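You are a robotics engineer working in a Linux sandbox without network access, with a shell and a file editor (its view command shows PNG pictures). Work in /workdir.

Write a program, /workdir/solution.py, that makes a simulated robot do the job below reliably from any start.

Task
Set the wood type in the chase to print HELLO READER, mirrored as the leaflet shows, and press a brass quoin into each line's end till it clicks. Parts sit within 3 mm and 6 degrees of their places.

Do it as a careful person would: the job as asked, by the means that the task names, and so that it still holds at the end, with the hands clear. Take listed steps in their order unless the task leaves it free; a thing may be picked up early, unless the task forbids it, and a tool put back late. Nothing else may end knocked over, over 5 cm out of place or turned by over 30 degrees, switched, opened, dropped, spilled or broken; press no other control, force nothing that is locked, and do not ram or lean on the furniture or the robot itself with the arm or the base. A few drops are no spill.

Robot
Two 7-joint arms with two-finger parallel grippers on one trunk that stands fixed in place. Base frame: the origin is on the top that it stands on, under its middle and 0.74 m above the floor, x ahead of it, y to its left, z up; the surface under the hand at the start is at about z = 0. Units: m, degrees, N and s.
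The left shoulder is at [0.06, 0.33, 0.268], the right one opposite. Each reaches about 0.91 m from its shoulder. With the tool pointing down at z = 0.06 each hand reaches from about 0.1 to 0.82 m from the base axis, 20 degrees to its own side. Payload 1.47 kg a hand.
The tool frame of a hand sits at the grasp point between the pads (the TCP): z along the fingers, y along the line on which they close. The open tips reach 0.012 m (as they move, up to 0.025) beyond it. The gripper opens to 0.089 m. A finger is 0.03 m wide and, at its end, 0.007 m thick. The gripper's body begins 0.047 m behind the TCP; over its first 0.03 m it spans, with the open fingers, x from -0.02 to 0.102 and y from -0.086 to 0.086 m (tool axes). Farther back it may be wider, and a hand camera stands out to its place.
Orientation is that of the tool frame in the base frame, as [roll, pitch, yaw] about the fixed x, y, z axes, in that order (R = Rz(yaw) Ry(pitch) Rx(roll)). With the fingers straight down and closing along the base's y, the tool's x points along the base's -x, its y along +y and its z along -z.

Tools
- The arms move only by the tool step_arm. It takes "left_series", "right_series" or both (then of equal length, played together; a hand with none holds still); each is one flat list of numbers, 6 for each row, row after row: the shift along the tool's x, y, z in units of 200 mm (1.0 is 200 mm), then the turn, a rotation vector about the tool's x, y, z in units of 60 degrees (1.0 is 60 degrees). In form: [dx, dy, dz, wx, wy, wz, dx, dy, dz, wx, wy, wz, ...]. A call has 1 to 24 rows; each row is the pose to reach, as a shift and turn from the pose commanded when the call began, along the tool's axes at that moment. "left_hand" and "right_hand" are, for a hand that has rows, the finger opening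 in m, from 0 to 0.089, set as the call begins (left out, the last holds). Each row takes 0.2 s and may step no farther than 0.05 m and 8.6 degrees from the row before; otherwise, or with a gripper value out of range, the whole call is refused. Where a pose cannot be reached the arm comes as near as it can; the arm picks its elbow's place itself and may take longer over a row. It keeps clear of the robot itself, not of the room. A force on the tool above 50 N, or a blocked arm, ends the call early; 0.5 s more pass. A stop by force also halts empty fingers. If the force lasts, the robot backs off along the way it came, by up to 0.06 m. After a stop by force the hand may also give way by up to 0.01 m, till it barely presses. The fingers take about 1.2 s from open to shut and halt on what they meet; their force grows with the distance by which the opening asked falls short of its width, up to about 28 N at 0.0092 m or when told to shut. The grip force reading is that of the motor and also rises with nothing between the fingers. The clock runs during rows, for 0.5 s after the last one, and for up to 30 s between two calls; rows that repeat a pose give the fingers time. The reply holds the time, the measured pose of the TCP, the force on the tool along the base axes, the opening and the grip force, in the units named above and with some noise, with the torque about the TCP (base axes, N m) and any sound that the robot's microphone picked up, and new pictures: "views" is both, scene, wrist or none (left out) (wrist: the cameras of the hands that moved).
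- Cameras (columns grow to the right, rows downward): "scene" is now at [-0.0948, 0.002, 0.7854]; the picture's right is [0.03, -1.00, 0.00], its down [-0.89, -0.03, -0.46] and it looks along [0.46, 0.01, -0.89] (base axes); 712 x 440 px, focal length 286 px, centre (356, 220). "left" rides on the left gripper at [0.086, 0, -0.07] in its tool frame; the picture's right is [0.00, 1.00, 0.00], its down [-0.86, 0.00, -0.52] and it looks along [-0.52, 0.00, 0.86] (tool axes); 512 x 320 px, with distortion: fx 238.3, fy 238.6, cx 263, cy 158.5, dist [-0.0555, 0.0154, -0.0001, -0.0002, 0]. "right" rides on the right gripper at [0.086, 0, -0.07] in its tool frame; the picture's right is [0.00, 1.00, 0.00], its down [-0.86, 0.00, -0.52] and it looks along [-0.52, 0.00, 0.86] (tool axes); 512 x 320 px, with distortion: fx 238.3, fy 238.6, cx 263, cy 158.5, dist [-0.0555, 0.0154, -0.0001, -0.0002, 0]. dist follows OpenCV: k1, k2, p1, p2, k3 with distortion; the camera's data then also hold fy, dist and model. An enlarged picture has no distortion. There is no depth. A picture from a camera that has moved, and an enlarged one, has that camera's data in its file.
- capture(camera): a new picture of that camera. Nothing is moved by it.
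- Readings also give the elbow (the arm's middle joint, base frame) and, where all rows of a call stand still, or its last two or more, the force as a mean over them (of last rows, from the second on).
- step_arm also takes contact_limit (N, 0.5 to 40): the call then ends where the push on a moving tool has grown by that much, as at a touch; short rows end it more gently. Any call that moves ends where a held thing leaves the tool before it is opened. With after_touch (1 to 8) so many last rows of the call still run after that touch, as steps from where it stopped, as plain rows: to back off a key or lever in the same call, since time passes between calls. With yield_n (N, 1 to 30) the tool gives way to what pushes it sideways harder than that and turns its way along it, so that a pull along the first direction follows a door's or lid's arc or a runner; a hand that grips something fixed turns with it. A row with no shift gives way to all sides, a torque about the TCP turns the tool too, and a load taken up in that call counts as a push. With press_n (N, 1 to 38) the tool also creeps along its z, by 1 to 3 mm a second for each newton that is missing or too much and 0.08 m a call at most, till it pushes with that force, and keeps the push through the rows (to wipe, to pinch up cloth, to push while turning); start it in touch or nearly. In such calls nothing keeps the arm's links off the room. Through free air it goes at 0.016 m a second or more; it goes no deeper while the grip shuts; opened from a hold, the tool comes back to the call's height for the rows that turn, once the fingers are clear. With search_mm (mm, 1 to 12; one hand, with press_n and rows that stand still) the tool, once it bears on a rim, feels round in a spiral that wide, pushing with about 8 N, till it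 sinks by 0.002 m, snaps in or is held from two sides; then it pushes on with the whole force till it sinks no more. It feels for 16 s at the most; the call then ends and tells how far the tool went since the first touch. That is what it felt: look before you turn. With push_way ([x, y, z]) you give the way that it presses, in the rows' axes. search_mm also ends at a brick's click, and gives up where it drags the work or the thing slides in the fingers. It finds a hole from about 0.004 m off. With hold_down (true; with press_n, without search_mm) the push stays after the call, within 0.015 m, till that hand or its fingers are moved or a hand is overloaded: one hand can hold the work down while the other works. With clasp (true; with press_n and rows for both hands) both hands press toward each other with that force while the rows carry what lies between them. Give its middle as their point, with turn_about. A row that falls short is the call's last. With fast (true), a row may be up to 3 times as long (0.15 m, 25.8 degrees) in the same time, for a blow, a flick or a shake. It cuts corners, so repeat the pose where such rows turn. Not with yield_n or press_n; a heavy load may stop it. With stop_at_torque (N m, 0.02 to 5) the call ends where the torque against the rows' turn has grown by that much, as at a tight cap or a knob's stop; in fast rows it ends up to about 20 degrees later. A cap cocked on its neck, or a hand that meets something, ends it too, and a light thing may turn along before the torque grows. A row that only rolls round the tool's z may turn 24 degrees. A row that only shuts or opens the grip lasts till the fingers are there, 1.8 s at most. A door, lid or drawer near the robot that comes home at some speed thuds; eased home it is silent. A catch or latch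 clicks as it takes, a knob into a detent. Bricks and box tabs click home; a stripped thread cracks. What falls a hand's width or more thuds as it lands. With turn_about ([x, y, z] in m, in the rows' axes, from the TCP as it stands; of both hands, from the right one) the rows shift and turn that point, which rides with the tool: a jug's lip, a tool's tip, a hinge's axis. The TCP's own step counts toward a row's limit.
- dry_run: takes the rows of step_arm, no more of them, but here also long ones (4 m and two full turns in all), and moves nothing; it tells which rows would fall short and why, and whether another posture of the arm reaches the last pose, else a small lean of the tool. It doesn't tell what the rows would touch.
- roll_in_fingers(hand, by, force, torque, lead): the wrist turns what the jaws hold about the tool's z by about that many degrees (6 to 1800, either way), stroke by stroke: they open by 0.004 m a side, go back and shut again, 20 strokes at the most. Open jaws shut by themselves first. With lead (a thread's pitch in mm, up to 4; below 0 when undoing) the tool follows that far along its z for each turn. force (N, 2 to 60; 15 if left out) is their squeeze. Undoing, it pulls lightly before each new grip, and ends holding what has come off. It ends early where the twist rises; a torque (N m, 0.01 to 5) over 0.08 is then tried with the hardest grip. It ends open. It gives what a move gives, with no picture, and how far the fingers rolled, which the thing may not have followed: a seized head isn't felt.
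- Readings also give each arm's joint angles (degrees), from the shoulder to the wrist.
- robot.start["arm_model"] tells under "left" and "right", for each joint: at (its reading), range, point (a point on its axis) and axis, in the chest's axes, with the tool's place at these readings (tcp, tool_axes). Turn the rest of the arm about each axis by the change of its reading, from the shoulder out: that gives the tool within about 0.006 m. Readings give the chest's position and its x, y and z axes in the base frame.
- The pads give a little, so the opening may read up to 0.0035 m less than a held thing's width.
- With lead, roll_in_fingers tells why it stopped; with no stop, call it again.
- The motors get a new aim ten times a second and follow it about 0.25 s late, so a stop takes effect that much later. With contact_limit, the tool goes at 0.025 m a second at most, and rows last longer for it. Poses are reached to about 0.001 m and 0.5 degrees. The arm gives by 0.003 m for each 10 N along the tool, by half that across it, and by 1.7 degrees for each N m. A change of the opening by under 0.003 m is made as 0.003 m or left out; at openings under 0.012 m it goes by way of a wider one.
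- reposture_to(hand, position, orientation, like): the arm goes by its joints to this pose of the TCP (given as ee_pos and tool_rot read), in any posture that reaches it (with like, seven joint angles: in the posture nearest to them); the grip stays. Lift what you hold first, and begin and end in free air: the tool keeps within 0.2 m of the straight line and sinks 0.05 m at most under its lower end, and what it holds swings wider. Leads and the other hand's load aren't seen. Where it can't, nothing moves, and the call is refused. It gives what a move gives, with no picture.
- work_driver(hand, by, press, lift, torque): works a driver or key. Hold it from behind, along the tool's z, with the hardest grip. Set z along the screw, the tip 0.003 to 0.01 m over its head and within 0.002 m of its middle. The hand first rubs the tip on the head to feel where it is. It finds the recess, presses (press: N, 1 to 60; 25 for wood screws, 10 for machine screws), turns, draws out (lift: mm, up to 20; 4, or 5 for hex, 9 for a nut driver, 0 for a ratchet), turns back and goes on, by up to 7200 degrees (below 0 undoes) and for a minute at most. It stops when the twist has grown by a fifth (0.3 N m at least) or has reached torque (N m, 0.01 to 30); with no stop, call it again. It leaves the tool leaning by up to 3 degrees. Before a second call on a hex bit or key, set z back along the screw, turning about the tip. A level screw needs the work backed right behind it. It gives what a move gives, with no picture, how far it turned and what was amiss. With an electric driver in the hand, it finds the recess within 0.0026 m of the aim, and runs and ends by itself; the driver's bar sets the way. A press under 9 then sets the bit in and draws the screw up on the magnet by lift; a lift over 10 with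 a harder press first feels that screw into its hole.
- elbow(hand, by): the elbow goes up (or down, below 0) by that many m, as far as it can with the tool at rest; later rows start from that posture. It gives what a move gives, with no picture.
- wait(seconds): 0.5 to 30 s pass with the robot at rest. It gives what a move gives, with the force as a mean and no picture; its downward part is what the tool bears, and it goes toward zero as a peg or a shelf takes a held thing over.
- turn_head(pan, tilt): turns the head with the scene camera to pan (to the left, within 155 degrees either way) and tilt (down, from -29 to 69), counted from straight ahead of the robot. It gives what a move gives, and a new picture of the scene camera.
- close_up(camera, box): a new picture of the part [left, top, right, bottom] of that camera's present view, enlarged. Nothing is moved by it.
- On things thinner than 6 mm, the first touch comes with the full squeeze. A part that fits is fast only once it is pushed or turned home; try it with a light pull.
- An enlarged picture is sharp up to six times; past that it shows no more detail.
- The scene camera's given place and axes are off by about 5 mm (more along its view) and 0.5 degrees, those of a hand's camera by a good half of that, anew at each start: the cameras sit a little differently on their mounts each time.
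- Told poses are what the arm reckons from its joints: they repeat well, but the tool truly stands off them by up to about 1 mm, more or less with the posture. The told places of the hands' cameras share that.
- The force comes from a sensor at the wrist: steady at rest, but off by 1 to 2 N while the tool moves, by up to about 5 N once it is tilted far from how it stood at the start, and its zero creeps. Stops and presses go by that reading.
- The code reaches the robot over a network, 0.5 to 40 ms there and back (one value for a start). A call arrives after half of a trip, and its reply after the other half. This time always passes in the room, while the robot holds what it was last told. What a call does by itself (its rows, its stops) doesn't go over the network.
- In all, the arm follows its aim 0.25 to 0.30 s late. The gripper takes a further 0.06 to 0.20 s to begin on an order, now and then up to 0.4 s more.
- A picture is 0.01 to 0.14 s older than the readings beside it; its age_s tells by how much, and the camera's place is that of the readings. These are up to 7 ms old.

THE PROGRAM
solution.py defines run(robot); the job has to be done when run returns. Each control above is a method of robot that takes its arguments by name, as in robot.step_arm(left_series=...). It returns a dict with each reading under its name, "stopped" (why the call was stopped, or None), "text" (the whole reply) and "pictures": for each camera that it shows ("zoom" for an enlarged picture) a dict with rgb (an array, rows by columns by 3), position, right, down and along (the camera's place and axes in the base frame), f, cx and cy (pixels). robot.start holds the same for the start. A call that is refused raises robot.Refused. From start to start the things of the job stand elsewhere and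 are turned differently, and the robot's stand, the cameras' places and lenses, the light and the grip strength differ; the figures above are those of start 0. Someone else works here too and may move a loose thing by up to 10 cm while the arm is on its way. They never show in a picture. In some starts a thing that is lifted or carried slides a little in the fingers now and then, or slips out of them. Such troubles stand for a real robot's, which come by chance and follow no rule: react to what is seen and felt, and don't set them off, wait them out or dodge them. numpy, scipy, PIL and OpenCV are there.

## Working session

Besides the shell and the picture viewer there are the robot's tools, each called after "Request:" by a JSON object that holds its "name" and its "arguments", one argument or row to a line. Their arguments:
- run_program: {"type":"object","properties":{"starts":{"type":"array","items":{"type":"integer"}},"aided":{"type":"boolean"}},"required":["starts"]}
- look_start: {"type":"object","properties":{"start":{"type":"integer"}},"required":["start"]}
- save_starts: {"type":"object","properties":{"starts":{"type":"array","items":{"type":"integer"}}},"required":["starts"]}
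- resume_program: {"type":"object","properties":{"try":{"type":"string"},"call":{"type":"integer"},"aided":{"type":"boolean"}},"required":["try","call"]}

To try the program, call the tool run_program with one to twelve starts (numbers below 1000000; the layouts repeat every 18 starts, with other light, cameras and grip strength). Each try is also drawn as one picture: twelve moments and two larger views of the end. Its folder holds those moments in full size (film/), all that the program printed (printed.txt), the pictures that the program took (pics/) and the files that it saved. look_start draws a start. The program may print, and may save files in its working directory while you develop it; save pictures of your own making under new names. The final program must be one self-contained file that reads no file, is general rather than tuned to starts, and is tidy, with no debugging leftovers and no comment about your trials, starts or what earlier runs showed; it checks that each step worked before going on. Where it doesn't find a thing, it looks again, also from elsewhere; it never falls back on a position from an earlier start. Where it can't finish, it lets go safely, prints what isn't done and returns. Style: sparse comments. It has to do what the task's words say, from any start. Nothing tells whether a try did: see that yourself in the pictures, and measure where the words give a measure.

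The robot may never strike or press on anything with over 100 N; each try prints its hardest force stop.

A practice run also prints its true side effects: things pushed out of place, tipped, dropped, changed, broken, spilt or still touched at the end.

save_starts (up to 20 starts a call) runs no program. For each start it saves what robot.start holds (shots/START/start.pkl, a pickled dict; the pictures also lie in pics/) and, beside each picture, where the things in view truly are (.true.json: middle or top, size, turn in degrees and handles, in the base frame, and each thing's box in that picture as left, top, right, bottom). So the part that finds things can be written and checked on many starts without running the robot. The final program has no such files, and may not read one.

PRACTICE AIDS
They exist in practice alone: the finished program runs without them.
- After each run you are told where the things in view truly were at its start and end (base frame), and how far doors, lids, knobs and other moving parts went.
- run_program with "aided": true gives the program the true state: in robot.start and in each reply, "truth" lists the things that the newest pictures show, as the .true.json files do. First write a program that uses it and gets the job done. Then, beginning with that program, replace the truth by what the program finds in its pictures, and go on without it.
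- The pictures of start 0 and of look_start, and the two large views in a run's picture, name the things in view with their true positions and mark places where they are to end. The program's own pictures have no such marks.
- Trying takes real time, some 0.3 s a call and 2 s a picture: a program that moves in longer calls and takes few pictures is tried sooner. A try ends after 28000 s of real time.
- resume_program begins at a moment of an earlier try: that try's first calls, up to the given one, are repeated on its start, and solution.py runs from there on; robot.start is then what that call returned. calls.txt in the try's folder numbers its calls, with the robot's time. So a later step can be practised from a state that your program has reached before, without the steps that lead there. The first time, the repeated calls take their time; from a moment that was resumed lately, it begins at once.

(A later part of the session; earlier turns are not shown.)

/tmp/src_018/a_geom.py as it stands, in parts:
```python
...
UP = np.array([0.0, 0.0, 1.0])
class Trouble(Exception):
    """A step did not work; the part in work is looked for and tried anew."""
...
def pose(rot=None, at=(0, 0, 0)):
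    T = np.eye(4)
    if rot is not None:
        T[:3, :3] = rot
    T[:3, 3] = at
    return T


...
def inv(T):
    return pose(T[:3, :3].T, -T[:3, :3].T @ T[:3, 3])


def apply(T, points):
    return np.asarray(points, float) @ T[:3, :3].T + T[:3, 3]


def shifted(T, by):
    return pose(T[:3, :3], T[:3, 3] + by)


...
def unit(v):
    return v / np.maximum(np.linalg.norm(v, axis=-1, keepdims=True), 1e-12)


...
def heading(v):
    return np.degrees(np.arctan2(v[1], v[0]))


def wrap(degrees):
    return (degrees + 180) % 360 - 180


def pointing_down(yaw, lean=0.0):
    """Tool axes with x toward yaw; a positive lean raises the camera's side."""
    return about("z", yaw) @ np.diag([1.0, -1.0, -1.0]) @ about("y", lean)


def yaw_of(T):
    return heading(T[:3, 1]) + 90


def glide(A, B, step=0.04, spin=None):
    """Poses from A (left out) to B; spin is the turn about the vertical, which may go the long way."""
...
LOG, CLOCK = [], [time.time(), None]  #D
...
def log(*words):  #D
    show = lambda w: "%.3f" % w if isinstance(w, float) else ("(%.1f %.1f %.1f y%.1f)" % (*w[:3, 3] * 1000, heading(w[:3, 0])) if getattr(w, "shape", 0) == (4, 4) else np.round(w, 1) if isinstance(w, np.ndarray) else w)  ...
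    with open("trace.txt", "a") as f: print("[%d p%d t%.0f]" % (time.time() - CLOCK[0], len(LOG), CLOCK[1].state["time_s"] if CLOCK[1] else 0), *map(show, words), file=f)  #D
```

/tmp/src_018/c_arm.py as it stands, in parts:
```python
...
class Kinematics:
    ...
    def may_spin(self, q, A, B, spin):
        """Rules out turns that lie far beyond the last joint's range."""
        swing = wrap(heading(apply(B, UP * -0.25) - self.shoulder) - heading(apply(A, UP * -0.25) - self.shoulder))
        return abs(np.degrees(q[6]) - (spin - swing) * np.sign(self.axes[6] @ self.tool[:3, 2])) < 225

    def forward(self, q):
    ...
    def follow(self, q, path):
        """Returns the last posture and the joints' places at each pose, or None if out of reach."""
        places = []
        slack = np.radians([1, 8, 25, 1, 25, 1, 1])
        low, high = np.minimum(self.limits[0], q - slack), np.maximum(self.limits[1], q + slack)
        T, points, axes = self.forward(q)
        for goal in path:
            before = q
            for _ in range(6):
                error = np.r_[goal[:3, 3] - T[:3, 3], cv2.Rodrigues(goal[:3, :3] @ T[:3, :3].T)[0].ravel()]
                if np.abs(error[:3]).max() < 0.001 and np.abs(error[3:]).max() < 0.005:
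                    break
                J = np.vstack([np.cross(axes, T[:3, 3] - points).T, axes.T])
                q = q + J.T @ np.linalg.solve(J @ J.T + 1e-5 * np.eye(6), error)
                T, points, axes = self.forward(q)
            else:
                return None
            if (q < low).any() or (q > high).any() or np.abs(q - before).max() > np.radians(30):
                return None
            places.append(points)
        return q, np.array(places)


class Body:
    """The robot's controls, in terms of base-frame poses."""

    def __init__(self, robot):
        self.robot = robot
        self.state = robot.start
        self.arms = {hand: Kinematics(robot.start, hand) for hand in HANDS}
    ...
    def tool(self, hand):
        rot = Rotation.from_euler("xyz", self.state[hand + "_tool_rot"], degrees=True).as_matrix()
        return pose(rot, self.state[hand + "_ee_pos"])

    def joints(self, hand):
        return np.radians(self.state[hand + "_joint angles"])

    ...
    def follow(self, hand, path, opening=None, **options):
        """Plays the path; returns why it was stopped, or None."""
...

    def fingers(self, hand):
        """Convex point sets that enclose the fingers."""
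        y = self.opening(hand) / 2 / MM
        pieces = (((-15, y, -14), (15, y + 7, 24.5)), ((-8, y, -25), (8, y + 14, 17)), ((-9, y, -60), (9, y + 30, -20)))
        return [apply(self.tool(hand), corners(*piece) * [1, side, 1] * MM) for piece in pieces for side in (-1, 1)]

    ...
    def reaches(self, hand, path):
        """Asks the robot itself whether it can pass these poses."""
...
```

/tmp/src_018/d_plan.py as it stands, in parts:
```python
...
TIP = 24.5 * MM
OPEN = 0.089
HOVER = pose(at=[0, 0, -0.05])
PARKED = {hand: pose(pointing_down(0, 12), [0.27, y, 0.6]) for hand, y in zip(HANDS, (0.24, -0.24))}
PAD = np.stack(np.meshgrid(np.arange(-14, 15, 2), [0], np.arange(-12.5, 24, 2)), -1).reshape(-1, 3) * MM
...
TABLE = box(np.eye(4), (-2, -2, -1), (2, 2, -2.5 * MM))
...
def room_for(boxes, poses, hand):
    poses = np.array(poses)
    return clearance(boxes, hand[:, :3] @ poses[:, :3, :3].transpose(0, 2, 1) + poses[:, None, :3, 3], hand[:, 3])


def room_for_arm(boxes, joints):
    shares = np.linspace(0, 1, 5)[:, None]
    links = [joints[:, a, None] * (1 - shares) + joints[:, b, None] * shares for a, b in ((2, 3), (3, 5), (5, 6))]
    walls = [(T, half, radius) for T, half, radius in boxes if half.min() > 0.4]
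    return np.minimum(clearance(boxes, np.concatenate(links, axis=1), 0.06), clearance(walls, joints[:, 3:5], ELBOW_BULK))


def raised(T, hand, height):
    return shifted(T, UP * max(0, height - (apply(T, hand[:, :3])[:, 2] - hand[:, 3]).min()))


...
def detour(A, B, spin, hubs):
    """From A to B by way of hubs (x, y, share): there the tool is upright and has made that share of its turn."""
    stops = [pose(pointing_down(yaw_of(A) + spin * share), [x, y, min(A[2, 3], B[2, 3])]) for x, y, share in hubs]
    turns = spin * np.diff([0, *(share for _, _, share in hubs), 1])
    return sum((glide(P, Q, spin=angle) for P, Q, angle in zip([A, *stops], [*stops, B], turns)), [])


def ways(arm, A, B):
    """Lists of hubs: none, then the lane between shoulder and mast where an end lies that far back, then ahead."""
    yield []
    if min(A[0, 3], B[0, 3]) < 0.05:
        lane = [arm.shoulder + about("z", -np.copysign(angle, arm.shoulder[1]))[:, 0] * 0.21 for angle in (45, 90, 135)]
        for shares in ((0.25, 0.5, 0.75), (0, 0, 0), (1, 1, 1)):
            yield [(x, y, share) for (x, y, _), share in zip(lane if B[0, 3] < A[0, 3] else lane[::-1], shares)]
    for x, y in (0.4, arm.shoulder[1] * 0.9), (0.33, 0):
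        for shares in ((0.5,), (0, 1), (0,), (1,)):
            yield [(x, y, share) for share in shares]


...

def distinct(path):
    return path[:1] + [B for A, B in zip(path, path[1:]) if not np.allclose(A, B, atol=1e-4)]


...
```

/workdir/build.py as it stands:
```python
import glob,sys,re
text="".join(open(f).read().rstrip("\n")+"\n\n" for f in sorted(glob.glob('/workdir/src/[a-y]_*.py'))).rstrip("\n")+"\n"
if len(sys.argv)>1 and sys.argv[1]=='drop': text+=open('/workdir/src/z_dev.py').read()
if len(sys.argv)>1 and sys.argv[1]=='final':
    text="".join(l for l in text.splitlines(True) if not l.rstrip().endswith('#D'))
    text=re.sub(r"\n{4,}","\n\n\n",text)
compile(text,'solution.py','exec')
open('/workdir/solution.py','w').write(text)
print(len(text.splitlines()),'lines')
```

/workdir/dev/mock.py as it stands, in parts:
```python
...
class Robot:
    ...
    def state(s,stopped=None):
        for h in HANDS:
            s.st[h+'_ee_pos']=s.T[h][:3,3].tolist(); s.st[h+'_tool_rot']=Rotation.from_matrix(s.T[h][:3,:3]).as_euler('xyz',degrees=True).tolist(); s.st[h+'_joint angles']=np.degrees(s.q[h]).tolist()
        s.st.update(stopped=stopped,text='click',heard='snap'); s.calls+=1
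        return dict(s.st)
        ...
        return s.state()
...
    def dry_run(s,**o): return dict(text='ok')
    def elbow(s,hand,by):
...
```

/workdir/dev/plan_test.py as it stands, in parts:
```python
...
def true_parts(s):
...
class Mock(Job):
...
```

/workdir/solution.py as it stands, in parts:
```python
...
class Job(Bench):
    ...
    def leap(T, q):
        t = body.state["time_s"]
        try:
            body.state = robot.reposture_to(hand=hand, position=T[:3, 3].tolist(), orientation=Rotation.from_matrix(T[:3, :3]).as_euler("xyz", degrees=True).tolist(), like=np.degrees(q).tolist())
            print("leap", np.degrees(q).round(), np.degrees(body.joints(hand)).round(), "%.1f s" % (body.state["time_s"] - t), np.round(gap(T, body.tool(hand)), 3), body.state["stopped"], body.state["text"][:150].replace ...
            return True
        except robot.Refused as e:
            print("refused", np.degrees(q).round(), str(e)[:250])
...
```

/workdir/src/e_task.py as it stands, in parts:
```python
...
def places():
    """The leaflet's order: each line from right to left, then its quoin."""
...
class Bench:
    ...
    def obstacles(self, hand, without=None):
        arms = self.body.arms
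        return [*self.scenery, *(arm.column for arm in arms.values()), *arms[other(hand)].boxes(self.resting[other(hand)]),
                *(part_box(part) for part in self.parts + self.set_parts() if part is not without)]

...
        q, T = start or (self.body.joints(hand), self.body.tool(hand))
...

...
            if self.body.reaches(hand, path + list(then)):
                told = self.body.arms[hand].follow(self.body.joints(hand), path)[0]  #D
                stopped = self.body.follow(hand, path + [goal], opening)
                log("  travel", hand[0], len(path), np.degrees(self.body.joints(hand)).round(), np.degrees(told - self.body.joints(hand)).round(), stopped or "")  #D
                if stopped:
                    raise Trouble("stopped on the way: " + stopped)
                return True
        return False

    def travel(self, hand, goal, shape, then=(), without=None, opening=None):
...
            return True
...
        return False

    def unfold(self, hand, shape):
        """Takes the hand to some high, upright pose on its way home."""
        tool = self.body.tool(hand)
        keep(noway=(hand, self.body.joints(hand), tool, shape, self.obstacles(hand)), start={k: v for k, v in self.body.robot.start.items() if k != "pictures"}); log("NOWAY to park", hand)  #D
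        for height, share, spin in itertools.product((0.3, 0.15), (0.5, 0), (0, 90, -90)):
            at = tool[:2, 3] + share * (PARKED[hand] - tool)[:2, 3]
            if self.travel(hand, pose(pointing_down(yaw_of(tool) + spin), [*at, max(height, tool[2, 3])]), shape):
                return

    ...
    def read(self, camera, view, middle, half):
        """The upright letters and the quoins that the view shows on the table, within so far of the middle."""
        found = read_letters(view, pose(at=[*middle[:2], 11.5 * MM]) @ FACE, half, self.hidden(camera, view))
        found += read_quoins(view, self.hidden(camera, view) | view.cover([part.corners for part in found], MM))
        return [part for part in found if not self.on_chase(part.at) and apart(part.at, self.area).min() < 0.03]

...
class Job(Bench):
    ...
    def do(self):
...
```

```bash
cd /workdir; sed -n 330,620p src/b_vision.py; cat src/z_dev.py
```

```text
        return np.concatenate(rows)

    x = np.zeros(6 + np.count_nonzero(chase_spread))
    for _ in range(4):
        x = x - newton_step(misses, x, 0.1)
    return moved(np.eye(4), mount_spread, x[:6]), moved(chase, chase_spread, x[6:]), np.sqrt(np.mean(misses(x) ** 2))


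def chase_guesses(view):
    """The likeliest poses of the chase, best first."""
    pitch, half = 3 * MM, 0.6
    frame = pose(at=[0.35, 0, RIM])

    def contrast(light, warmth):
        layers = np.dstack([light, 4 * warmth]).astype(np.float32)
        return np.clip(layers - blurred(layers, 4), -0.4, 0.4)

    drawing = np.zeros((81, 81, 2), np.float32)
    for span, value in ((CHASE, (-0.35, -0.08)), *((slot, (-0.45, -0.08)) for slot in SLOTS),
                        *((plate, (0.2, 0.3)) for plate in PLATES), (LABEL, (0.25, 0))):
        cv2.fillConvexPoly(drawing, ((rectangle(span, 0)[:, :2] / pitch + 40) * 16).astype(np.int32), value, shift=4)
    drawing = contrast(*cv2.split(blurred(drawing, 0.8)))
    light = np.log(view.rgb.mean(2) + 10)
    seen = view.plan(np.ones_like(light), frame, half, pitch) > 0.99
    plan = contrast(view.plan(light, frame, half, pitch), view.plan(view.warmth, frame, half, pitch))
    plan = np.where(cv2.erode(seen.view(np.uint8), disc(8))[..., None], plan, np.float32(0.1))
    angles = range(0, 360, 5)
    scores = np.array([cv2.matchTemplate(plan, cv2.warpAffine(drawing, cv2.getRotationMatrix2D((40, 40), -angle, 1), (81, 81)),
                                         cv2.TM_CCORR_NORMED) for angle in angles])
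    for _ in range(4):
        i, row, column = np.unravel_index(scores.argmax(), scores.shape)
        yield pose(about("z", angles[i]), [*(frame[:2, 3] + (np.array([column, row]) + 40) * pitch - half), 0])
        scores[:, max(row - 8, 0):row + 9, max(column - 8, 0):column + 9] = 0


def find_leaflet(views, chase):
    """Searches behind the chase for the pale page; gives its pose and the share of its edges that show."""
    grid = np.stack(np.meshgrid(np.arange(-0.3, 0.3, 0.006), np.arange(0.08, 0.36, 0.005), [0.0]), -1).reshape(-1, 3)
    paper = np.cross(PAGE[:3, 2], LEAFLET_OUTLINE.tangents) * 6 * MM
    lights = [blurred(np.log(view.rgb.mean(2) + 10), 0.8) for view in views]
    fits = []
    for angle in np.arange(-16, 16.1, 2):
        turned, score = pose(about("z", angle)), 0
        for view, light in zip(views, lights):
            pale, dark = (cv2.remap(light, view.project(apply(chase, apply(turned, points) + grid[:, None])).astype(np.float32),
                                    None, cv2.INTER_LINEAR, borderValue=np.nan)
                          for points in (LEAFLET_OUTLINE.points + paper, LEAFLET_OUTLINE.points - paper))
            score = score + np.nansum(np.tanh((pale - dark) / 0.3), axis=1)
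        fits.append((chase @ shifted(turned, grid[score.argmax()]), score.max() / len(paper)))
    return max(fits, key=lambda fit: fit[1])


def find_clutter(view, known):
    """Footprints (centre, size, angle) and heights of the boxes and trays on the table."""
    pitch, half = 3 * MM, 0.75
    frame = pose(at=[0.35, 0, 0.01])
    warmth = view.plan(view.warmth * ~view.cover(known, 8 * MM), frame, half, pitch)
    closed = cv2.morphologyEx((warmth > 0.22).view(np.uint8), cv2.MORPH_CLOSE, disc(3))
    bulky = cv2.morphologyEx(closed, cv2.MORPH_OPEN, disc(7))
    thin = cv2.morphologyEx(warmth, cv2.MORPH_TOPHAT, disc(6)) > 0.1
    boxes = []
    for mask, height in ((bulky, 0.19), (thin.view(np.uint8), 0.028)):
        for contour in cv2.findContours(mask, cv2.RETR_EXTERNAL, cv2.CHAIN_APPROX_SIMPLE)[0]:
            centre, size, angle = cv2.minAreaRect(contour)
            if 0.06 < max(size) * pitch < 0.35 and min(size) * pitch > 0.04:
                at = frame[:2, 3] + np.array(centre) * pitch - half
                boxes.append((pose(about("z", angle), [*at, 0]), np.array([*np.array(size) * pitch / 2, height])))
    return boxes


# ---------------------------------------------------------------- finding parts

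@functools.cache
def face_picture(letter, blur):
    """Wood (1) and ink (0) at 0.2 mm to a pixel, with the block's middle at pixel 120; blur is in mm."""
    picture = np.ones((241, 241), np.float32)
    for value, ring in zip((0, 1, 1), GLYPHS[letter].split("|")):
        cv2.fillPoly(picture, [np.array(ring.split(), np.int32).reshape(-1, 2) + 240], value, shift=1)
    return blurred(picture, blur / 0.2)


def on_face(letter, xy):
    return (np.abs(xy) <= SHAPES[letter].half[:2] - 0.7 * MM).all(-1)


def normalised(values):
    return unit(values - values.mean())


@functools.cache
def stencils():
    """Every letter at every 15 degrees, on a patch of 21 by 21 pixels of 2 mm."""
    grid = (np.indices((21, 21))[::-1].reshape(2, -1).T - 10) * 2 * MM
    names = list(itertools.product(GLYPHS, range(0, 360, 15)))
    masks, patterns = np.zeros((2, len(grid), len(names)), np.float32)
    for i, (letter, angle) in enumerate(names):
        xy = grid @ about("z", angle)[:2, :2]
        mask = on_face(letter, xy)
        masks[mask, i] = 1
        patterns[mask, i] = normalised(sample(face_picture(letter, 1.3), xy[mask] / (0.2 * MM) + 120))
    return names, masks, patterns


def fit_face(view, letter, T, spread, blur):
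    """Fits a block's pose to the look of its face, blurred by so many mm; the score is their correlation."""
    grain = view.grain(T[:3, 3])
    ticks = np.arange(-15, 15.01, 1.5 * blur) * MM
    xy = np.stack(np.meshgrid(ticks, ticks), -1).reshape(-1, 2)
    sight = unit(apply(inv(T @ FACE), view.eye))
    smear = sight[:2] / max(sight[2], 0.4) * RELIEF / 2
    xy = xy[on_face(letter, xy)]
    points = apply(FACE, np.insert(xy, 2, 0, axis=1))
    picture = face_picture(letter, round(float(np.hypot(blur, 0.7 * grain / MM)), 1))
    wanted = normalised(np.minimum(*(sample(picture, (xy + side * smear) / (0.2 * MM) + 120) for side in (-1, 1))))
    low = np.clip(view.project(T[:3, 3]) - 0.035 / grain, 0, view.size - 2).astype(int)
    high = low + int(0.07 / grain) + 2
    image = blurred(view.wood[low[1]:high[1], low[0]:high[0]], blur * MM / grain)

    def misses(x):
        return 30 * (normalised(sample(image, view.project(apply(moved(T, spread, x), points)) - low)) - wanted)

    x = np.zeros(np.count_nonzero(spread))
    for _ in range(8):
        step = newton_step(misses, x)
        x = x - step
        if np.abs(step).max() < 0.01:
            break
    return Part(letter, moved(T, spread, x), 1 - np.sum(misses(x) ** 2) / 1800, grain)


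def read_letters(view, frame, half, hidden, letters=GLYPHS, spread=freedom((5, 5, 0), (0, 0, 15))):
    """The blocks whose faces lie in or near the frame's xy plane."""
    pitch = 2 * MM
    names, masks, patterns = stencils()
    plan, shown = (view.plan(image, frame, half + 10 * pitch, pitch) for image in (view.wood, np.float32(~hidden)))
    mean, square = cv2.blur(plan, (13, 13)), cv2.blur(plan ** 2, (13, 13))
    likely = (square > 1.04 * mean ** 2) & (cv2.erode(shown, disc(6)) > 0.9)
    cells = np.argwhere(likely[10:-10, 10:-10])
    windows = np.lib.stride_tricks.sliding_window_view(plan, (21, 21))
    scores = np.zeros((len(cells), len(names)), np.float32)
    for first in range(0, len(cells), 4000):
        patches = windows[tuple(cells[first:first + 4000].T)].reshape(-1, 441)
        variance = patches ** 2 @ masks - (patches @ masks) ** 2 / masks.sum(0)
        scores[first:first + 4000] = patches @ patterns / np.sqrt(np.maximum(variance, 1))
    scores *= [letter in letters for letter, _ in names]
    best, parts = scores.max(1, initial=0), []
    for _ in range(60):
        if best.max(initial=0) < 0.72:
            break
        distance = np.linalg.norm(cells - cells[best.argmax()], axis=1) * pitch
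        near = np.flatnonzero(distance < 4 * MM)
        ranking, tried, fits = scores[near].max(0), [], []
        for i in np.argsort(-ranking)[:8]:
            letter, angle = names[i]
            if ranking[i] > ranking.max() - 0.12 and not any(letter == a and abs(wrap(angle - b)) < 40 for a, b in tried):
                tried.append(names[i])
                xy = cells[near[scores[near, i].argmax()]][::-1] * pitch - half
                fits.append(fit_face(view, letter, frame @ pose(about("z", angle), [*xy, 0]) @ inv(FACE), spread, 1.0))
        fits = [fit_face(view, fit.kind, fit.T, spread, 0.45) for fit in fits if fit.score > 0.86]
        part = max(fits, key=lambda fit: fit.score, default=None)
        found = part is not None and part.score > 0.885 and view.inside(view.project(part.face), -1).all()
        if found:
            parts.append(part)
        best[distance < (17 * MM if found else 7 * MM)] = 0
    return parts


def find_patches(view, hidden, glow):
    """The mask and the hull of each patch of wood or brass that could be a part."""
    grain = view.grain(view.cast(view.size / 2, 0.01))
    darkest = view.rgb.min(2)
    glint = (darkest > 190) & (cv2.morphologyEx(darkest, cv2.MORPH_TOPHAT, np.ones((int(0.025 / grain),) * 2)) > 50)
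    warm = (((view.glow > glow) | glint) & ~hidden).view(np.uint8)
    warm = cv2.morphologyEx(cv2.morphologyEx(warm, cv2.MORPH_CLOSE, disc(0.7 * MM / grain)), cv2.MORPH_OPEN, disc(1))
    count, labels, stats, centres = cv2.connectedComponentsWithStats(warm)
    for i in range(1, count):
        if 150 < stats[i, cv2.CC_STAT_AREA] * (view.grain(view.cast(centres[i], 0.01)) / MM) ** 2 < 1800:
            mask = labels == i
            if np.percentile(view.glow[mask], 80) > 1.5 * glow:
                yield mask, cv2.convexHull(np.argwhere(mask)[:, ::-1].astype(np.int32))[:, 0]


def extents(pixels):
    """How far the pixels reach in each direction of the compass."""
    return (pixels @ COMPASS.T).max(-2)


def centre_of(hull):
    return 2 * extents(hull) @ COMPASS / len(COMPASS)


def fit_quoin(view, hull):
    """Fits a quoin on the table to a patch's hull and then to the edges."""
    shape, fits = SHAPES[QUOIN], []
    for rest in (about("y", 90), np.eye(3), about("x", 90), about("y", 180)):
        tries = []
        for angle in range(0, 180, 6):
            T = shape.resting(about("z", angle) @ rest, [0, 0])
            T[:3, 3] = view.cast(centre_of(hull), T[2, 3])
            pixels = view.project(apply(T, shape.corners))
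            tries.append((np.std(extents(hull - centre_of(hull)) - extents(pixels - centre_of(pixels))), T))
        T = min(tries, key=lambda pair: pair[0])[1]
        fits += [fit_outline(view, shape.outline, guess, flat_freedom(guess), (3, 2, 1.2, 0.8))
                 for guess in (T, nudged(T, np.r_[0, 0, 0, UP * np.pi]))]
    misses = np.array([extents(hull) - extents(view.project(apply(T, shape.corners))) for T, _ in fits])
    misses = np.minimum(np.abs(misses - np.median(misses, axis=1, keepdims=True)), 8).mean(1)
    T, share = fits[np.argmax([share for _, share in fits] - 0.09 * misses)]
    return Part(QUOIN, T, share, view.grain(T[:3, 3]))


def read_quoins(view, hidden):
    parts = []
    for mask, hull in find_patches(view, hidden, 0.22):
        red, green, blue = view.rgb[mask].mean(0)
        if green - blue > 0.4 * (red - blue) and view.inside(hull, 2).all():
            parts.append(fit_quoin(view, hull))
    return [part for part in parts if part.score > 0.4]


class Silhouette:
    """A patch's hull in one view; whole marks the directions in which nothing cuts it short."""

    def __init__(self, view, hull, hidden):
        self.view, self.hidden = view, hidden
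        self.extents, self.ray = extents(hull), unit(view.cast(centre_of(hull), 0) - view.eye)
        cut = cv2.dilate(hidden.view(np.uint8), disc(3), borderValue=1)
        self.whole = sample(cut, hull[(hull @ COMPASS.T).argmax(0)]) == 0

    def misses(self, points):
        """By how many mm the hull reaches beyond these corners, in each direction."""
        beyond = (self.extents - extents(self.view.project(points))) * self.view.grain(points.reshape(-1, 3)[0]) / MM
        return np.where(self.whole, beyond, np.maximum(beyond, 0))


def meeting_point(silhouettes):
    across = [np.eye(3) - np.outer(seen.ray, seen.ray) for seen in silhouettes]
    return np.linalg.solve(sum(across), sum(square @ seen.view.eye for square, seen in zip(across, silhouettes)))


def face_evidence(kind, T, silhouettes):
    """Speaks for a pose whose face shows the letter, and against one whose face should show it and does not."""
    face = T @ FACE
    views = [seen.view for seen in silhouettes if unit(seen.view.eye - face[:3, 3]) @ T[:3, 2] > 0.35]
    if kind == QUOIN or not views:
        return 0.0
    return 2 * (max(fit_face(view, kind, T, freedom((1, 1, 0), (0, 0, 2)), 1.0).score for view in views) - 0.7)


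def fit_tumbled(kind, silhouettes):
    """Fits a part that may lie any way to its silhouettes, then to its edges and its face."""
    shape, free = SHAPES[kind], freedom((8, 8, 8), (25, 25, 25))

    def misses(points):
        return np.concatenate([seen.misses(points) for seen in silhouettes], axis=-1)

    def misfit(points):
        return np.log1p(misses(points) ** 2).mean(-1)

    def settled(T):
        def placed(x):
            return misses(apply(moved(T, free, x), shape.corners))

        x = np.zeros(6)
        for _ in range(7):
            x = x - newton_step(placed, x, 1 / (1 + placed(x) ** 2 / 4))
        return moved(T, free, x)

    attitudes = Rotation.random(1500, random_state=0).as_matrix()
    points = shape.corners @ attitudes.transpose(0, 2, 1) + meeting_point(silhouettes)
    for size in (6, 4, 3, 2, 1):
        shifts = np.vstack([np.eye(3), -np.eye(3), np.zeros(3)]) * size * MM
        points += shifts[np.argmin([misfit(points + shift) for shift in shifts], axis=0)][:, None]
    poses = [settled(pose(attitudes[i], points[i, 0] - attitudes[i] @ shape.corners[0])) for i in misfit(points).argsort()[:16]]
    best = min(poses, key=lambda T: misfit(apply(T, shape.corners)))
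    fits = []
    for rot in Rotation.create_group("O").as_matrix():
        T, share = fit_edges([(seen.view, seen.hidden) for seen in silhouettes], shape.outline, settled(best @ pose(rot)),
                             freedom((3, 3, 3), (8, 8, 8)), (3, 2, 1.5))
        fits.append((share - 0.2 * misfit(apply(T, shape.corners)) + face_evidence(kind, T, silhouettes), T))
    score, T = max(fits, key=lambda fit: fit[0])
    return Part(kind, T, score, 0.3 * MM)


class Job(Job):
    """Practice only: lets each part fall once, somewhere awkward."""
    dropped = set()

    def insert(self, move, place):
        if place in self.dropped:
            return super().insert(move, place)
        self.dropped.add(place)
        index = self.places.index(place)
        rng = np.random.default_rng([index, int(self.body.robot.start["pictures"]["scene"]["rgb"].sum()) % 10000])
        hand = move.hand
        for _ in range(40):
            mode = rng.choice(["chase", "table", "hover", "type"], p=[0.45, 0.25, 0.15, 0.15])
            over = move.over(self.chase @ place.entry)
            rot = about("z", rng.uniform(-100, 100)) @ over[:3, :3] @ about("y", rng.choice([0, 0, 25, 55])) @ about("x", rng.choice([0, 0, 0, 50, -50]))
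            if mode == "table":
                at = np.r_[self.spots[np.argsort(apart(self.spots, self.chase[:3, 3]))[rng.integers(30, 70)]], 0]
                rot = about("z", rng.uniform(-100, 100)) @ over[:3, :3] @ [about("y", 60), about("x", 60), about("x", -60)][rng.integers(3)]
            elif mode == "chase":
                at = apply(self.chase, [*rng.uniform(CHASE[0] - 0.005, CHASE[1] + 0.005), 0])
            elif mode == "type" and self.set_parts():
                at = self.set_parts()[rng.integers(len(self.set_parts()))].at * [1, 1, 0] + [*rng.uniform(-0.012, 0.012, 2), 0]
            else:
                at, rot = over[:3, 3] * [1, 1, 0] + [*rng.uniform(-0.008, 0.008, 2), 0], about("z", rng.uniform(-12, 12)) @ over[:3, :3]
            goal = pose(rot, at + UP * 0.0 - (rot @ inv(move.hold)[:3, 3]))
            goal = raised(goal, move.load, rng.uniform(0.042, 0.06))
            if self.travel(hand, goal, move.load):
                log("SABOTAGE", str(place), mode, goal)
                self.body.grip(hand, 0.06)
                self.body.step(hand, [[0.0] * 6] * 3)
                raise Trouble("let fall")
        return super().insert(move, place)
```

```bash
cd /workdir; cp -r src /tmp/src_018; python - <<'E'
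import re
def sub(path, old, new):
    s=open(path).read(); assert s.count(old)==1,(path,old,s.count(old)); open(path,'w').write(s.replace(old,new))
sub('src/c_arm.py','''            places.append(points)
        return q, np.array(places)
''','''            places.append(points)
        return q, np.array(places)

    def posture(self, T):
        """The plain posture, elbow up, in which the arm reaches this pose, or None."""
        swing, sense = heading(apply(T, UP * -0.25) - self.shoulder), np.sign(self.axes[0, 2])
        q = np.radians([sense * swing, 10, 0, 130, 0, 50, sense * wrap(swing - yaw_of(T))])
        reached = self.follow(q, glide(self.forward(q)[0], T))
        return reached and reached[0]
''')
sub('src/c_arm.py','''    def fingers(self, hand):''','''    def leap(self, hand, T, posture):
        """Lets the robot find its own way to this pose and posture; gives whether it found one."""
        angles = Rotation.from_matrix(T[:3, :3]).as_euler("xyz", degrees=True)
        try:
            self.state = self.robot.reposture_to(hand=hand, position=T[:3, 3].tolist(), orientation=angles.tolist(),
                                                 like=np.degrees(posture).tolist())
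        except self.robot.Refused:
            log("  leap refused", T)  #D
            return False
        log("  leap", T, np.degrees(self.joints(hand)).round(), self.state["stopped"])  #D
        if self.state["stopped"]:
            raise Trouble("stopped on the way: " + self.state["stopped"])
        return True

    def fingers(self, hand):''')
s=open('src/d_plan.py').read()
a=s.index('def ways(arm, A, B):'); b=s.index('def routes(')
s=s[:a]+'''def ways(arm):
    """Lists of hubs: none at first, then one ahead of the shoulder, then one ahead of the trunk."""
    yield []
    for x, y in (0.4, arm.shoulder[1] * 0.9), (0.33, 0):
        for shares in ((0.5,), (0, 1), (0,), (1,)):
            yield [(x, y, share) for share in shares]


'''+s[b:]
s=s.replace('ways(arm, A, B)','ways(arm)')
s=s.replace('''def distinct(path):''','''def leaps(arm, q, A, B, hand, boxes, then=()):
    """Ways to or from behind the mast, by a leap between two high poses with its landing posture; each with its last."""
    if min(A[0, 3], B[0, 3]) > BEHIND:
        return
    for height in (0.21, 0.12, 0.17):
        ahead = pose(pointing_down(0), [0.33, arm.shoulder[1] * 0.65, 0])
        start, end = (raised(ahead if T[0, 3] > BEHIND else T, hand, height) for T in (A, B))
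        landing = arm.posture(end)
        onward = landing is not None and next(routes(arm, landing, end, B, hand, boxes, then), None)
        if onward and room_for(boxes, [end], hand)[0] > 0.01 and next(routes(arm, q, A, start, hand, boxes), None):
            yield (start, end, landing), onward[1]


def distinct(path):''')
s=s.replace('''OPEN = 0.089
''','''OPEN = 0.089
BEHIND = 0.05
''')
open('src/d_plan.py','w').write(s)
s=open('src/e_task.py').read()
a=s.index('    def routes(self, hand, goal'); b=s.index('    def unfold(')
s=s[:a]+'''    def routes(self, hand, goal, shape, then=(), without=None, start=None, kinds=(routes, leaps)):
        q, T = start or (self.body.joints(hand), self.body.tool(hand))
        for kind in kinds:
            yield from kind(self.body.arms[hand], q, T, goal, shape, self.obstacles(hand, without), then)

    def glide_to(self, hand, goal, shape, then=(), without=None, opening=None):
        for path, _ in itertools.islice(self.routes(hand, goal, shape, then, without, kinds=[routes]), 3):
            if self.body.reaches(hand, path + list(then)):
                told = self.body.arms[hand].follow(self.body.joints(hand), path)[0]  #D
                stopped = self.body.follow(hand, path + [goal], opening)
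                log("  travel", hand[0], len(path), np.degrees(self.body.joints(hand)).round(), np.degrees(told - self.body.joints(hand)).round(), stopped or "")  #D
                if stopped:
                    raise Trouble("stopped on the way: " + stopped)
                return True
        return False

    def travel(self, hand, goal, shape, then=(), without=None, opening=None):
        """Goes to the goal by a clear way; gives whether there was one."""
        if self.glide_to(hand, goal, shape, then, without, opening):
            return True
        for (start, end, landing), _ in self.routes(hand, goal, shape, then, without, kinds=[leaps]):
            if self.glide_to(hand, start, shape, (), without, opening) and self.body.leap(hand, end, landing):
                return self.glide_to(hand, goal, shape, then, without)
        return False

'''+s[b:]
open('src/e_task.py','w').write(s)
sub('dev/mock.py','''    def dry_run(''','''    def reposture_to(s,hand,position,orientation,like):
        s.q[hand]=np.radians(like); s.T[hand]=pose(Rotation.from_euler('xyz',orientation,degrees=True).as_matrix(),position); s.st['time_s']+=5
        print('   leap',hand,np.round(position,2),np.round(like)); return s.state()
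    def dry_run(''')
E
cd dev; (OYAW=42 timeout 500 python plan_test.py 11; OYAW=46.4 timeout 500 python plan_test.py 11) 2>&1 | cut -c1-400
```

```text
   leap right [-0.16 -0.02  0.24] [151. -10.  -2. 133. -44.  78. 125.]
   leap right [ 0.33 -0.21  0.25] [ 23. -36.   0. 145.   0.  71.  23.]
11 l[135, 45, -45] r[-45, 135, 215] Hr Er Lr Lr Or*45 (141s) Ol ql*-20 ql Rl El Al Dl El Rr qr*45 qr | 161s calls 194 sim 388
   leap right [-0.15 -0.02  0.24] [156.  -9.  -2. 136. -52.  81. 130.]
   leap right [ 0.33 -0.21  0.25] [ 23. -36.   0. 146.   0.  71.  23.]
11 l[135, 45, -45] r[-45, 135, 215] Hr Er Lr Lr Or*54 (200s) Ol ql*-20 ql Rl El Al Dl El Rr qr*-20 qr | 217s calls 192 sim 385
```

```bash
cd /workdir; python build.py; cd dev; (OYAW=42 timeout 570 python plan_test.py 2 3 15 16 0 1 4 5 6 > /tmp/mockA.txt 2>&1 &) ; OYAW=42 timeout 560 python plan_test.py 7 8 9 10 12 13 14 17 > /tmp/mockB.txt 2>&1; sleep 5; cut -c1-300 /tmp/mockA.txt /tmp/mockB.txt
```

```text
1942 lines
2 l[135, 45, -45] r[-45, 45, 135] Hl Er Lr Lr Or qr*-20 qr Rr Er Ar Dr Er*0 Er Rl qr*-20 qr | 18s calls 176 sim 349
3 l[135, 45, -45] TROUBLE no way to park | 8s calls 16 sim 42
15 l[134, 44, -46] r[-46, 44, 134] Hl El Ll Ll*-10 Ll Ol qr*-20 qr Rr Er Ar Dr El*-10 El Rr qr*-20 qr | 21s calls 196 sim 404
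   mock: unreachable ['advance', 'pick', 'go', 'follow', 'step'] 5 6 [ 39. -30. -32. 177. -29.  33. -57.] [ 0.27 -0.26  0.04]
the O of HELLO: the fingers met something
16 l[134, 44, -46] r[-46, 44, 134] Hl*-10 Hl El Ll Lr Or Or ql*-28 ql Rl Er Ar Dl Er Rr qr*0 qr*-20 qr | 22s calls 205 sim 420
0 l[90, 0, -90] r[-90, 0, 90] Hl El Ll Ll Or*-10 Or qr*0 qr*-20 qr Rr Er Ar Dr Er Rr*0 Rr qr*-20 qr | 16s calls 194 sim 396
1 l[90, 0, 270] r[270, 0, 90] Hl El Ll Ll Ol ql*-20 qr Rr Er Ar Dr Er*0 Er Rl ql*0 ql*-20 qr | 28s calls 193 sim 403
4 l[90, 0, 270] r[270, 0, 90] Hr Er Lr Lr Or ql*0 ql*-20 ql Rl El Ar Dr Er Rr qr*-20 (6s) qr | 22s calls 179 sim 346
the quoin of HELLO: no way to park
5 l[90, 0, -90] r[-90, 0, 90] Hl El Ll Ll Or qr*0 qr*-20 (7s) qr Rr Er Ar Dr El Rl ql*-20 ql | 36s calls 179 sim 356
6 l[90, 0, 270] r[270, 0, 90] Hr Er Lr Lr Orn qr*-20 qr Rr Er Ar Dl El Rl NOWAY qr*-20 qr | 17s calls 170 sim 326
   mock: unreachable ['advance', 'set_down', 'go', 'follow', 'step'] 6 7 [  38.   18.  -14.  153.   74.   68. -171.] [0.2  0.07 0.02]
7 l[90, 0, 270] r[270, 0, 90] Hr Er Lr Lr Or qr*-10 (7s) qr*0 ql*-20 ql Rl El Al Dl El Rr*-20 Rr qr*-20 qr | 31s calls 192 sim 360
8 l[89, -1, 269] r[269, -1, 89] Hl El Ll Ll Ol ql*-20 ql Rl Er*-10 Er Ar Dr Er*-10 (23s) Er Rl ql*-20 ql | 41s calls 187 sim 369
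9 l[90, 0, -90] r[-90, 0, 90] Hl El Ll Ll Ol ql*54 ql Rl El Al Dl El Rr*-20 Rr qr*-20 qr | 18s calls 182 sim 364
10 l[90, 0, 270] r[270, 0, 90] Hl El Ll Ll Oln ql*-20 ql Rl El Al Dl El Rr qr*-20 qr | 14s calls 174 sim 364
12 l[89, -1, 269] r[269, 89, 169] Hl NOWAY Er Lr Lr Or*0 Or ql*-20n ql Rl*0 Rl Er Al Dl Er Rr*0 Rr qr*0 qr*-20 qr | 19s calls 219 sim 453
13 l[90, 0, -90] r[-90, 0, 90] Hl El Ll Ll Ol qr*-20 (7s) qr Rr Er Ar Dl Eln Rl ql*-20 ql | 23s calls 173 sim 332
   mock: unreachable ['advance', 'set_down', 'go', 'follow', 'step'] 6 7 [ 63.  52.  10. 158.   3. -91.  -7.] [0.2  0.07 0.02]
14 l[90, 0, 270] r[270, 0, 90] Hr Er Lr Lr Or ql*-20 ql Rl El Al Dl Er Rr qr*-20 (9s) qr | 26s calls 174 sim 355
17 l[90, 0, 270] r[270, 0, 90] Hl El Ll Ll Ol ql*-20 qr Rr Er Ar Dr Er*-10 (9s) Er Rr ql*0 ql*-20 ql | 29s calls 187 sim 363
```

```bash
cd /workdir/dev; cat > t3.py <<'E'
from plan_test import *
s=int(sys.argv[1])
r=Robot(s); j=Mock(r); j.truth=true_parts(s); j.note=[]
LOG.clear()
try: j.do()
except Trouble as e: print(e)
L=[l for l in LOG if 'noway' in l]
print(len(L))
hand,q,tool,shape,boxes=L[0]['noway']
arm=j.body.arms[hand]
print(hand,np.degrees(q).round(),tool[:3,3],yaw_of(tool), 'parked room',room_for(boxes,[tool,PARKED[hand]],shape))
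print('arm room', room_for_arm([b for b in boxes if b is not arm.column], arm.forward(q)[1][None]))
qp=arm.posture(PARKED[hand]); print('parked posture',np.degrees(qp).round(), room_for_arm([b for b in boxes if b is not arm.column], arm.forward(qp)[1][None]))
A,B=tool,PARKED[hand]
short = wrap(yaw_of(B) - yaw_of(A))
walls=[b for b in boxes if b[1].min()>0.4 and b is not TABLE]
def wd(p): 
    T,half,_=walls[0]; return -apply(inv(T),p)[...,1]-half[1]
for hubs, spin in itertools.product(ways(arm), (short, short - np.copysign(360, short))):
    if not arm.may_spin(q,A,B,spin): continue
    for height in (0.045,0.31):
        tops = raised(A, shape, height), raised(B, shape, height)
        path = distinct([A] + glide(A, tops[0]) + detour(*tops, spin, hubs) + glide(tops[1], B))[1:]
        f=arm.follow(q,path)
        n=None
        if f is None:
            n=max(k for k in range(len(path)) if k==0 or arm.follow(q,path[:k])); n=(n,len(path),np.degrees(arm.follow(q,path[:n])[0]).round() if n else None)
        print(hubs,round(spin),height,'hand %.3f'%room_for(boxes,path,shape).min(), n if f is None else ('links %.3f'%room_for_arm([b for b in boxes if b is not arm.column],f[1]).min(), wd(f[1][:,3:5]).min(0), wd(f[1][0,3:5]), wd(f[1][-1,3:5])))
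E
python t3.py 3 | cut -c1-250; tail -12 /tmp/mock/trace.txt | cut -c1-200
```

```text
no way to park
3
left [ 87.  38. -36.  91.  25.  59.  -1.] [ 0.37 -0.19  0.11] -44.607264026113825 parked room [0.01 0.01]
arm room [0.01]
parked posture [ 29. -31.   1.  80.  -6. 120.  26.] [0.01]
[] 45 0.045 hand 0.012 ('links -0.070', array([0.1 , 0.06]), array([0.33, 0.36]), array([0.12, 0.09]))
[] 45 0.31 hand 0.009 ('links -0.056', array([0.11, 0.08]), array([0.34, 0.37]), array([0.12, 0.08]))
[(0.4, np.float64(0.2970792), 0.5)] 45 0.045 hand -0.076 ('links -0.052', array([0.14, 0.08]), array([0.34, 0.36]), array([0.2 , 0.19]))
[(0.4, np.float64(0.2970792), 0.5)] 45 0.31 hand -0.076 ('links -0.071', array([0.1 , 0.06]), array([0.34, 0.37]), array([0.17, 0.16]))
[(0.4, np.float64(0.2970792), 0), (0.4, np.float64(0.2970792), 1)] 45 0.045 hand -0.088 ('links -0.052', array([0.14, 0.09]), array([0.33, 0.36]), array([0.2 , 0.19]))
[(0.4, np.float64(0.2970792), 0), (0.4, np.float64(0.2970792), 1)] 45 0.31 hand -0.088 ('links -0.078', array([0.1 , 0.06]), array([0.34, 0.37]), array([0.18, 0.17]))
[(0.4, np.float64(0.2970792), 0)] 45 0.045 hand -0.081 ('links -0.052', array([0.14, 0.09]), array([0.33, 0.36]), array([0.21, 0.21]))
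[(0.4, np.float64(0.2970792), 0)] 45 0.31 hand -0.081 ('links -0.078', array([0.1 , 0.06]), array([0.34, 0.37]), array([0.19, 0.18]))
[(0.4, np.float64(0.2970792), 1)] 45 0.045 hand -0.088 ('links -0.052', array([0.13, 0.08]), array([0.34, 0.37]), array([0.18, 0.17]))
[(0.4, np.float64(0.2970792), 1)] 45 0.31 hand -0.088 ('links -0.063', array([0.11, 0.07]), array([0.34, 0.37]), array([0.16, 0.14]))
[(0.33, 0, 0.5)] 45 0.045 hand 0.012 ('links -0.085', array([0.08, 0.05]), array([0.34, 0.37]), array([0.13, 0.09]))
[(0.33, 0, 0.5)] 45 0.31 hand 0.009 ('links -0.060', array([0.11, 0.07]), array([0.34, 0.37]), array([0.12, 0.09]))
[(0.33, 0, 0), (0.33, 0, 1)] 45 0.045 hand 0.012 ('links -0.085', array([0.08, 0.05]), array([0.34, 0.36]), array([0.12, 0.08]))
[(0.33, 0, 0), (0.33, 0, 1)] 45 0.31 hand 0.009 ('links -0.050', array([0.12, 0.08]), array([0.34, 0.37]), array([0.12, 0.09]))
[(0.33, 0, 0)] 45 0.045 hand 0.012 ('links -0.066', array([0.09, 0.07]), array([0.34, 0.36]), array([0.15, 0.12]))
[(0.33, 0, 0)] 45 0.31 hand 0.009 ('links -0.048', array([0.11, 0.09]), array([0.34, 0.37]), array([0.14, 0.11]))
[(0.33, 0, 1)] 45 0.045 hand 0.012 ('links -0.102', array([0.06, 0.03]), array([0.34, 0.37]), array([0.11, 0.07]))
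[(0.33, 0, 1)] 45 0.31 hand 0.009 ('links -0.070', array([0.1 , 0.06]), array([0.34, 0.37]), array([0.11, 0.07]))
[5 p0 t32]   travel l 39 [107.  51. -64.  73.  19.  84.  96.] [ 0. -0.  0.  0. -0. -0. -0.] 
[5 p0 t36]   heard snap
[5 p0 t36]   travel l 14 [ 87.  38. -36.  91.  25.  59.  -1.] [ 0. -0. -0.  0. -0. -0.  0.] 
[5 p1 t36] NOWAY to park left
[6 p1 t40]   heard snap
[6 p1 t40]   travel l 18 [ 95. -20. -39. 121. -13.  76. 106.] [ 0.  0. -0. -0.  0. -0. -0.] 
[6 p2 t40] NOWAY to park left
[7 p2 t41]   heard snap
[7 p2 t41]   travel l 1 [ 95. -20. -39. 121. -13.  76. 106.] [0. 0. 0. 0. 0. 0. 0.] 
[7 p3 t41] NOWAY to park left
[8 p3 t42]   heard snap
[8 p3 t42]   travel l 1 [ 95. -20. -39. 121. -13.  76. 106.] [0. 0. 0. 0. 0. 0. 0.] 
```

```bash
cd /workdir/dev; cat >> t3.py <<'E'
print('---')
hand,q,tool,shape,boxes=L[-1]['noway']
sh,el,wr=arm.forward(q)[1][[1,3,5]]; print('offset',unit(np.cross(wr - sh, UP)) @ (el - sh), tool[:3,3], yaw_of(tool))
r.q[hand]=q; r.T[hand]=tool; r.elbow(hand,0.4); print(np.degrees(r.q[hand]).round(), np.degrees(arm.posture(tool)).round())
for qq in (q,r.q[hand],arm.posture(tool)):
    for P in (PARKED[hand], shifted(PARKED[hand],[0,-0.05,0]), shifted(PARKED[hand],[0.03,-0.09,0]), shifted(PARKED[hand],[0,-0.09,-0.05])):
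        f=next(routes(arm,qq,tool,P,shape,boxes),None); print(f and np.degrees(f[1]).round(), end=' ')
    print()
E
python t3.py 3 | sed -n '/---/,$p'| cut -c1-250; python t3.py 5 | cut -c1-200 | (head -8; sed -n '/---/,$p')
```

```text
---
offset -0.06996798920315146 [0.32 0.03 0.3 ] 45.39273597388614
[ 49. -15.  -0. 121.  -0.  74.  95.] [ 49. -15.  -0. 121.  -0.  74.  95.]
None None None None 
[ 56. -31.  -9.  80. -16. 122.  38.] [ 56. -26.  -6.  77. -14. 121.  43.] [ 55. -19.  -6.  72. -12. 118.  43.] [ 57. -30.  -3.  91. -12. 111.  48.] 
[ 56. -31.  -9.  80. -16. 122.  38.] [ 56. -26.  -6.  77. -14. 121.  43.] [ 55. -19.  -6.  72. -12. 118.  43.] [ 57. -30.  -3.  91. -12. 111.  48.] 
the quoin of HELLO: no way to park
3
right [  18.   28.  -23.  126.   45.   89. -167.] [ 0.35 -0.2   0.06] 132.00000000000003 parked room [0.   0.01]
arm room [0.]
parked posture [ 29. -31.   1.  80.  -6. 120.  26.] [0.01]
[] -132 0.045 hand -0.013 (12, 22, array([ -1., -61.,  -2., 151.,  32.,  75., -69.]))
[] -132 0.31 hand 0.004 ('links 0.012', array([0.48, 0.42]), array([0.48, 0.42]), array([0.74, 0.79]))
[(0.4, np.float64(-0.29691), 0.5)] -132 0.045 hand -0.021 ('links 0.003', array([0.46, 0.4 ]), array([0.46, 0.4 ]), array([0.75, 0.8 ]))
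```

```bash
cd /workdir/dev; python t3.py 5 > /tmp/o.txt; cut -c1-220 /tmp/o.txt; grep -n -B6 -A8 "NOWAY to park" /tmp/mock/trace.txt | grep -v heard | tail -24 | cut -c1-200
```

```text
the quoin of HELLO: no way to park
3
right [  18.   28.  -23.  126.   45.   89. -167.] [ 0.35 -0.2   0.06] 132.00000000000003 parked room [0.   0.01]
arm room [0.]
parked posture [ 29. -31.   1.  80.  -6. 120.  26.] [0.01]
[] -132 0.045 hand -0.013 (12, 22, array([ -1., -61.,  -2., 151.,  32.,  75., -69.]))
[] -132 0.31 hand 0.004 ('links 0.012', array([0.48, 0.42]), array([0.48, 0.42]), array([0.74, 0.79]))
[(0.4, np.float64(-0.29691), 0.5)] -132 0.045 hand -0.021 ('links 0.003', array([0.46, 0.4 ]), array([0.46, 0.4 ]), array([0.75, 0.8 ]))
[(0.4, np.float64(-0.29691), 0.5)] -132 0.31 hand 0.004 ('links 0.012', array([0.48, 0.42]), array([0.48, 0.42]), array([0.75, 0.8 ]))
[(0.4, np.float64(-0.29691), 0), (0.4, np.float64(-0.29691), 1)] -132 0.045 hand 0.001 ('links 0.004', array([0.46, 0.4 ]), array([0.46, 0.4 ]), array([0.74, 0.78]))
[(0.4, np.float64(-0.29691), 0), (0.4, np.float64(-0.29691), 1)] -132 0.31 hand 0.004 ('links 0.012', array([0.48, 0.42]), array([0.48, 0.42]), array([0.75, 0.8 ]))
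[(0.4, np.float64(-0.29691), 0)] -132 0.045 hand 0.001 ('links 0.004', array([0.46, 0.4 ]), array([0.46, 0.4 ]), array([0.75, 0.8 ]))
[(0.4, np.float64(-0.29691), 0)] -132 0.31 hand 0.004 ('links 0.012', array([0.48, 0.42]), array([0.48, 0.42]), array([0.75, 0.8 ]))
[(0.4, np.float64(-0.29691), 1)] -132 0.045 hand -0.032 ('links -0.004', array([0.46, 0.4 ]), array([0.46, 0.4 ]), array([0.75, 0.8 ]))
[(0.4, np.float64(-0.29691), 1)] -132 0.31 hand 0.004 ('links 0.012', array([0.48, 0.42]), array([0.48, 0.42]), array([0.75, 0.8 ]))
[(0.33, 0, 0.5)] -132 0.045 hand -0.005 ('links 0.004', array([0.46, 0.4 ]), array([0.46, 0.4 ]), array([0.73, 0.77]))
[(0.33, 0, 0.5)] -132 0.31 hand 0.004 ('links 0.012', array([0.48, 0.42]), array([0.48, 0.42]), array([0.75, 0.8 ]))
[(0.33, 0, 0), (0.33, 0, 1)] -132 0.045 hand 0.001 ('links 0.004', array([0.46, 0.4 ]), array([0.46, 0.4 ]), array([0.68, 0.7 ]))
[(0.33, 0, 0), (0.33, 0, 1)] -132 0.31 hand 0.004 ('links 0.012', array([0.48, 0.42]), array([0.48, 0.42]), array([0.73, 0.78]))
[(0.33, 0, 0)] -132 0.045 hand 0.001 ('links 0.004', array([0.46, 0.4 ]), array([0.46, 0.4 ]), array([0.73, 0.78]))
[(0.33, 0, 0)] -132 0.31 hand 0.004 ('links 0.012', array([0.48, 0.42]), array([0.48, 0.42]), array([0.75, 0.8 ]))
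[(0.33, 0, 1)] -132 0.045 hand -0.017 (13, 37, array([ 49.,  -5.,   2., 158.,  88.,   3., -93.]))
[(0.33, 0, 1)] -132 0.31 hand 0.004 ('links 0.012', array([0.48, 0.42]), array([0.48, 0.42]), array([0.75, 0.8 ]))
---
offset -0.04545424656597474 [ 0.35 -0.2   0.06] 132.00000000000003
[  -6.   26.    2.  127.   38.   82. -161.] [ -12.   26.    8.  128.   36.   80. -159.]
None None None None 
None None None None 
None None None None 
15589-[7 p3 t42]   travel l 1 [ 95. -20. -39. 121. -13.  76. 106.] [0. 0. 0. 0. 0. 0. 0.] 
15594-[0 p0 t9]   travel l 26 [ 13. -31.   7.  81.  -1. 119.  19.] [-0.  0.  0. -0.  0.  0.  0.] 
--
15730-[16 p0 t178]   travel r 57 [  20.   25.  -22.  131.   46.   86. -167.] [-0. -0.  0.  0. -0. -0.  0.] 
15732-[16 p0 t180] set down (321.8 -170.6 4.7 y-48.0) -6.000 [0. 0. 0.]
15735-[16 p0 t182] MOVE the quoin of HELLO left direct (315.1 -163.2 37.5 y-48.0) lean 0 0.042 [-10.   -0.   27.5]
15736:[17 p1 t182] NOWAY to park right
15737:[21 p2 t182] NOWAY to park right
15738:[25 p3 t182] NOWAY to park right
15739-[28 p3 t182] TROUBLE no way to park
15741-[28 p3 t183] MOVE the quoin of HELLO right direct (328.5 -178.0 37.5 y132.0) lean -0 0.042 [10.   0.  27.5]
15743-[28 p3 t186]   travel r 9 [  33.  -17.   -3.  160.   -2.   36. -101.] [ 0. -0. -0.  0. -0. -0.  0.] 
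15746-[28 p3 t188] grip 30.000 25 [0. 0. 0.] 0.000
--
16034-[15 p0 t178]   travel r 57 [  20.   25.  -22.  131.   46.   86. -167.] [-0. -0.  0.  0. -0. -0.  0.] 
16036-[15 p0 t180] set down (321.8 -170.6 4.7 y-48.0) -6.000 [0. 0. 0.]
16039-[16 p0 t182] MOVE the quoin of HELLO left direct (315.1 -163.2 37.5 y-48.0) lean 0 0.042 [-10.   -0.   27.5]
16040:[16 p1 t182] NOWAY to park right
16041:[21 p2 t182] NOWAY to park right
16042:[26 p3 t182] NOWAY to park right
16043-[30 p3 t182] TROUBLE no way to park
16045-[30 p3 t183] MOVE the quoin of HELLO right direct (328.5 -178.0 37.5 y132.0) lean -0 0.042 [10.   0.  27.5]
16047-[30 p3 t186]   travel r 9 [  33.  -17.   -3.  160.   -2.   36. -101.] [ 0. -0. -0.  0. -0. -0.  0.] 
16050-[30 p3 t188] grip 30.000 25 [0. 0. 0.] 0.000
```

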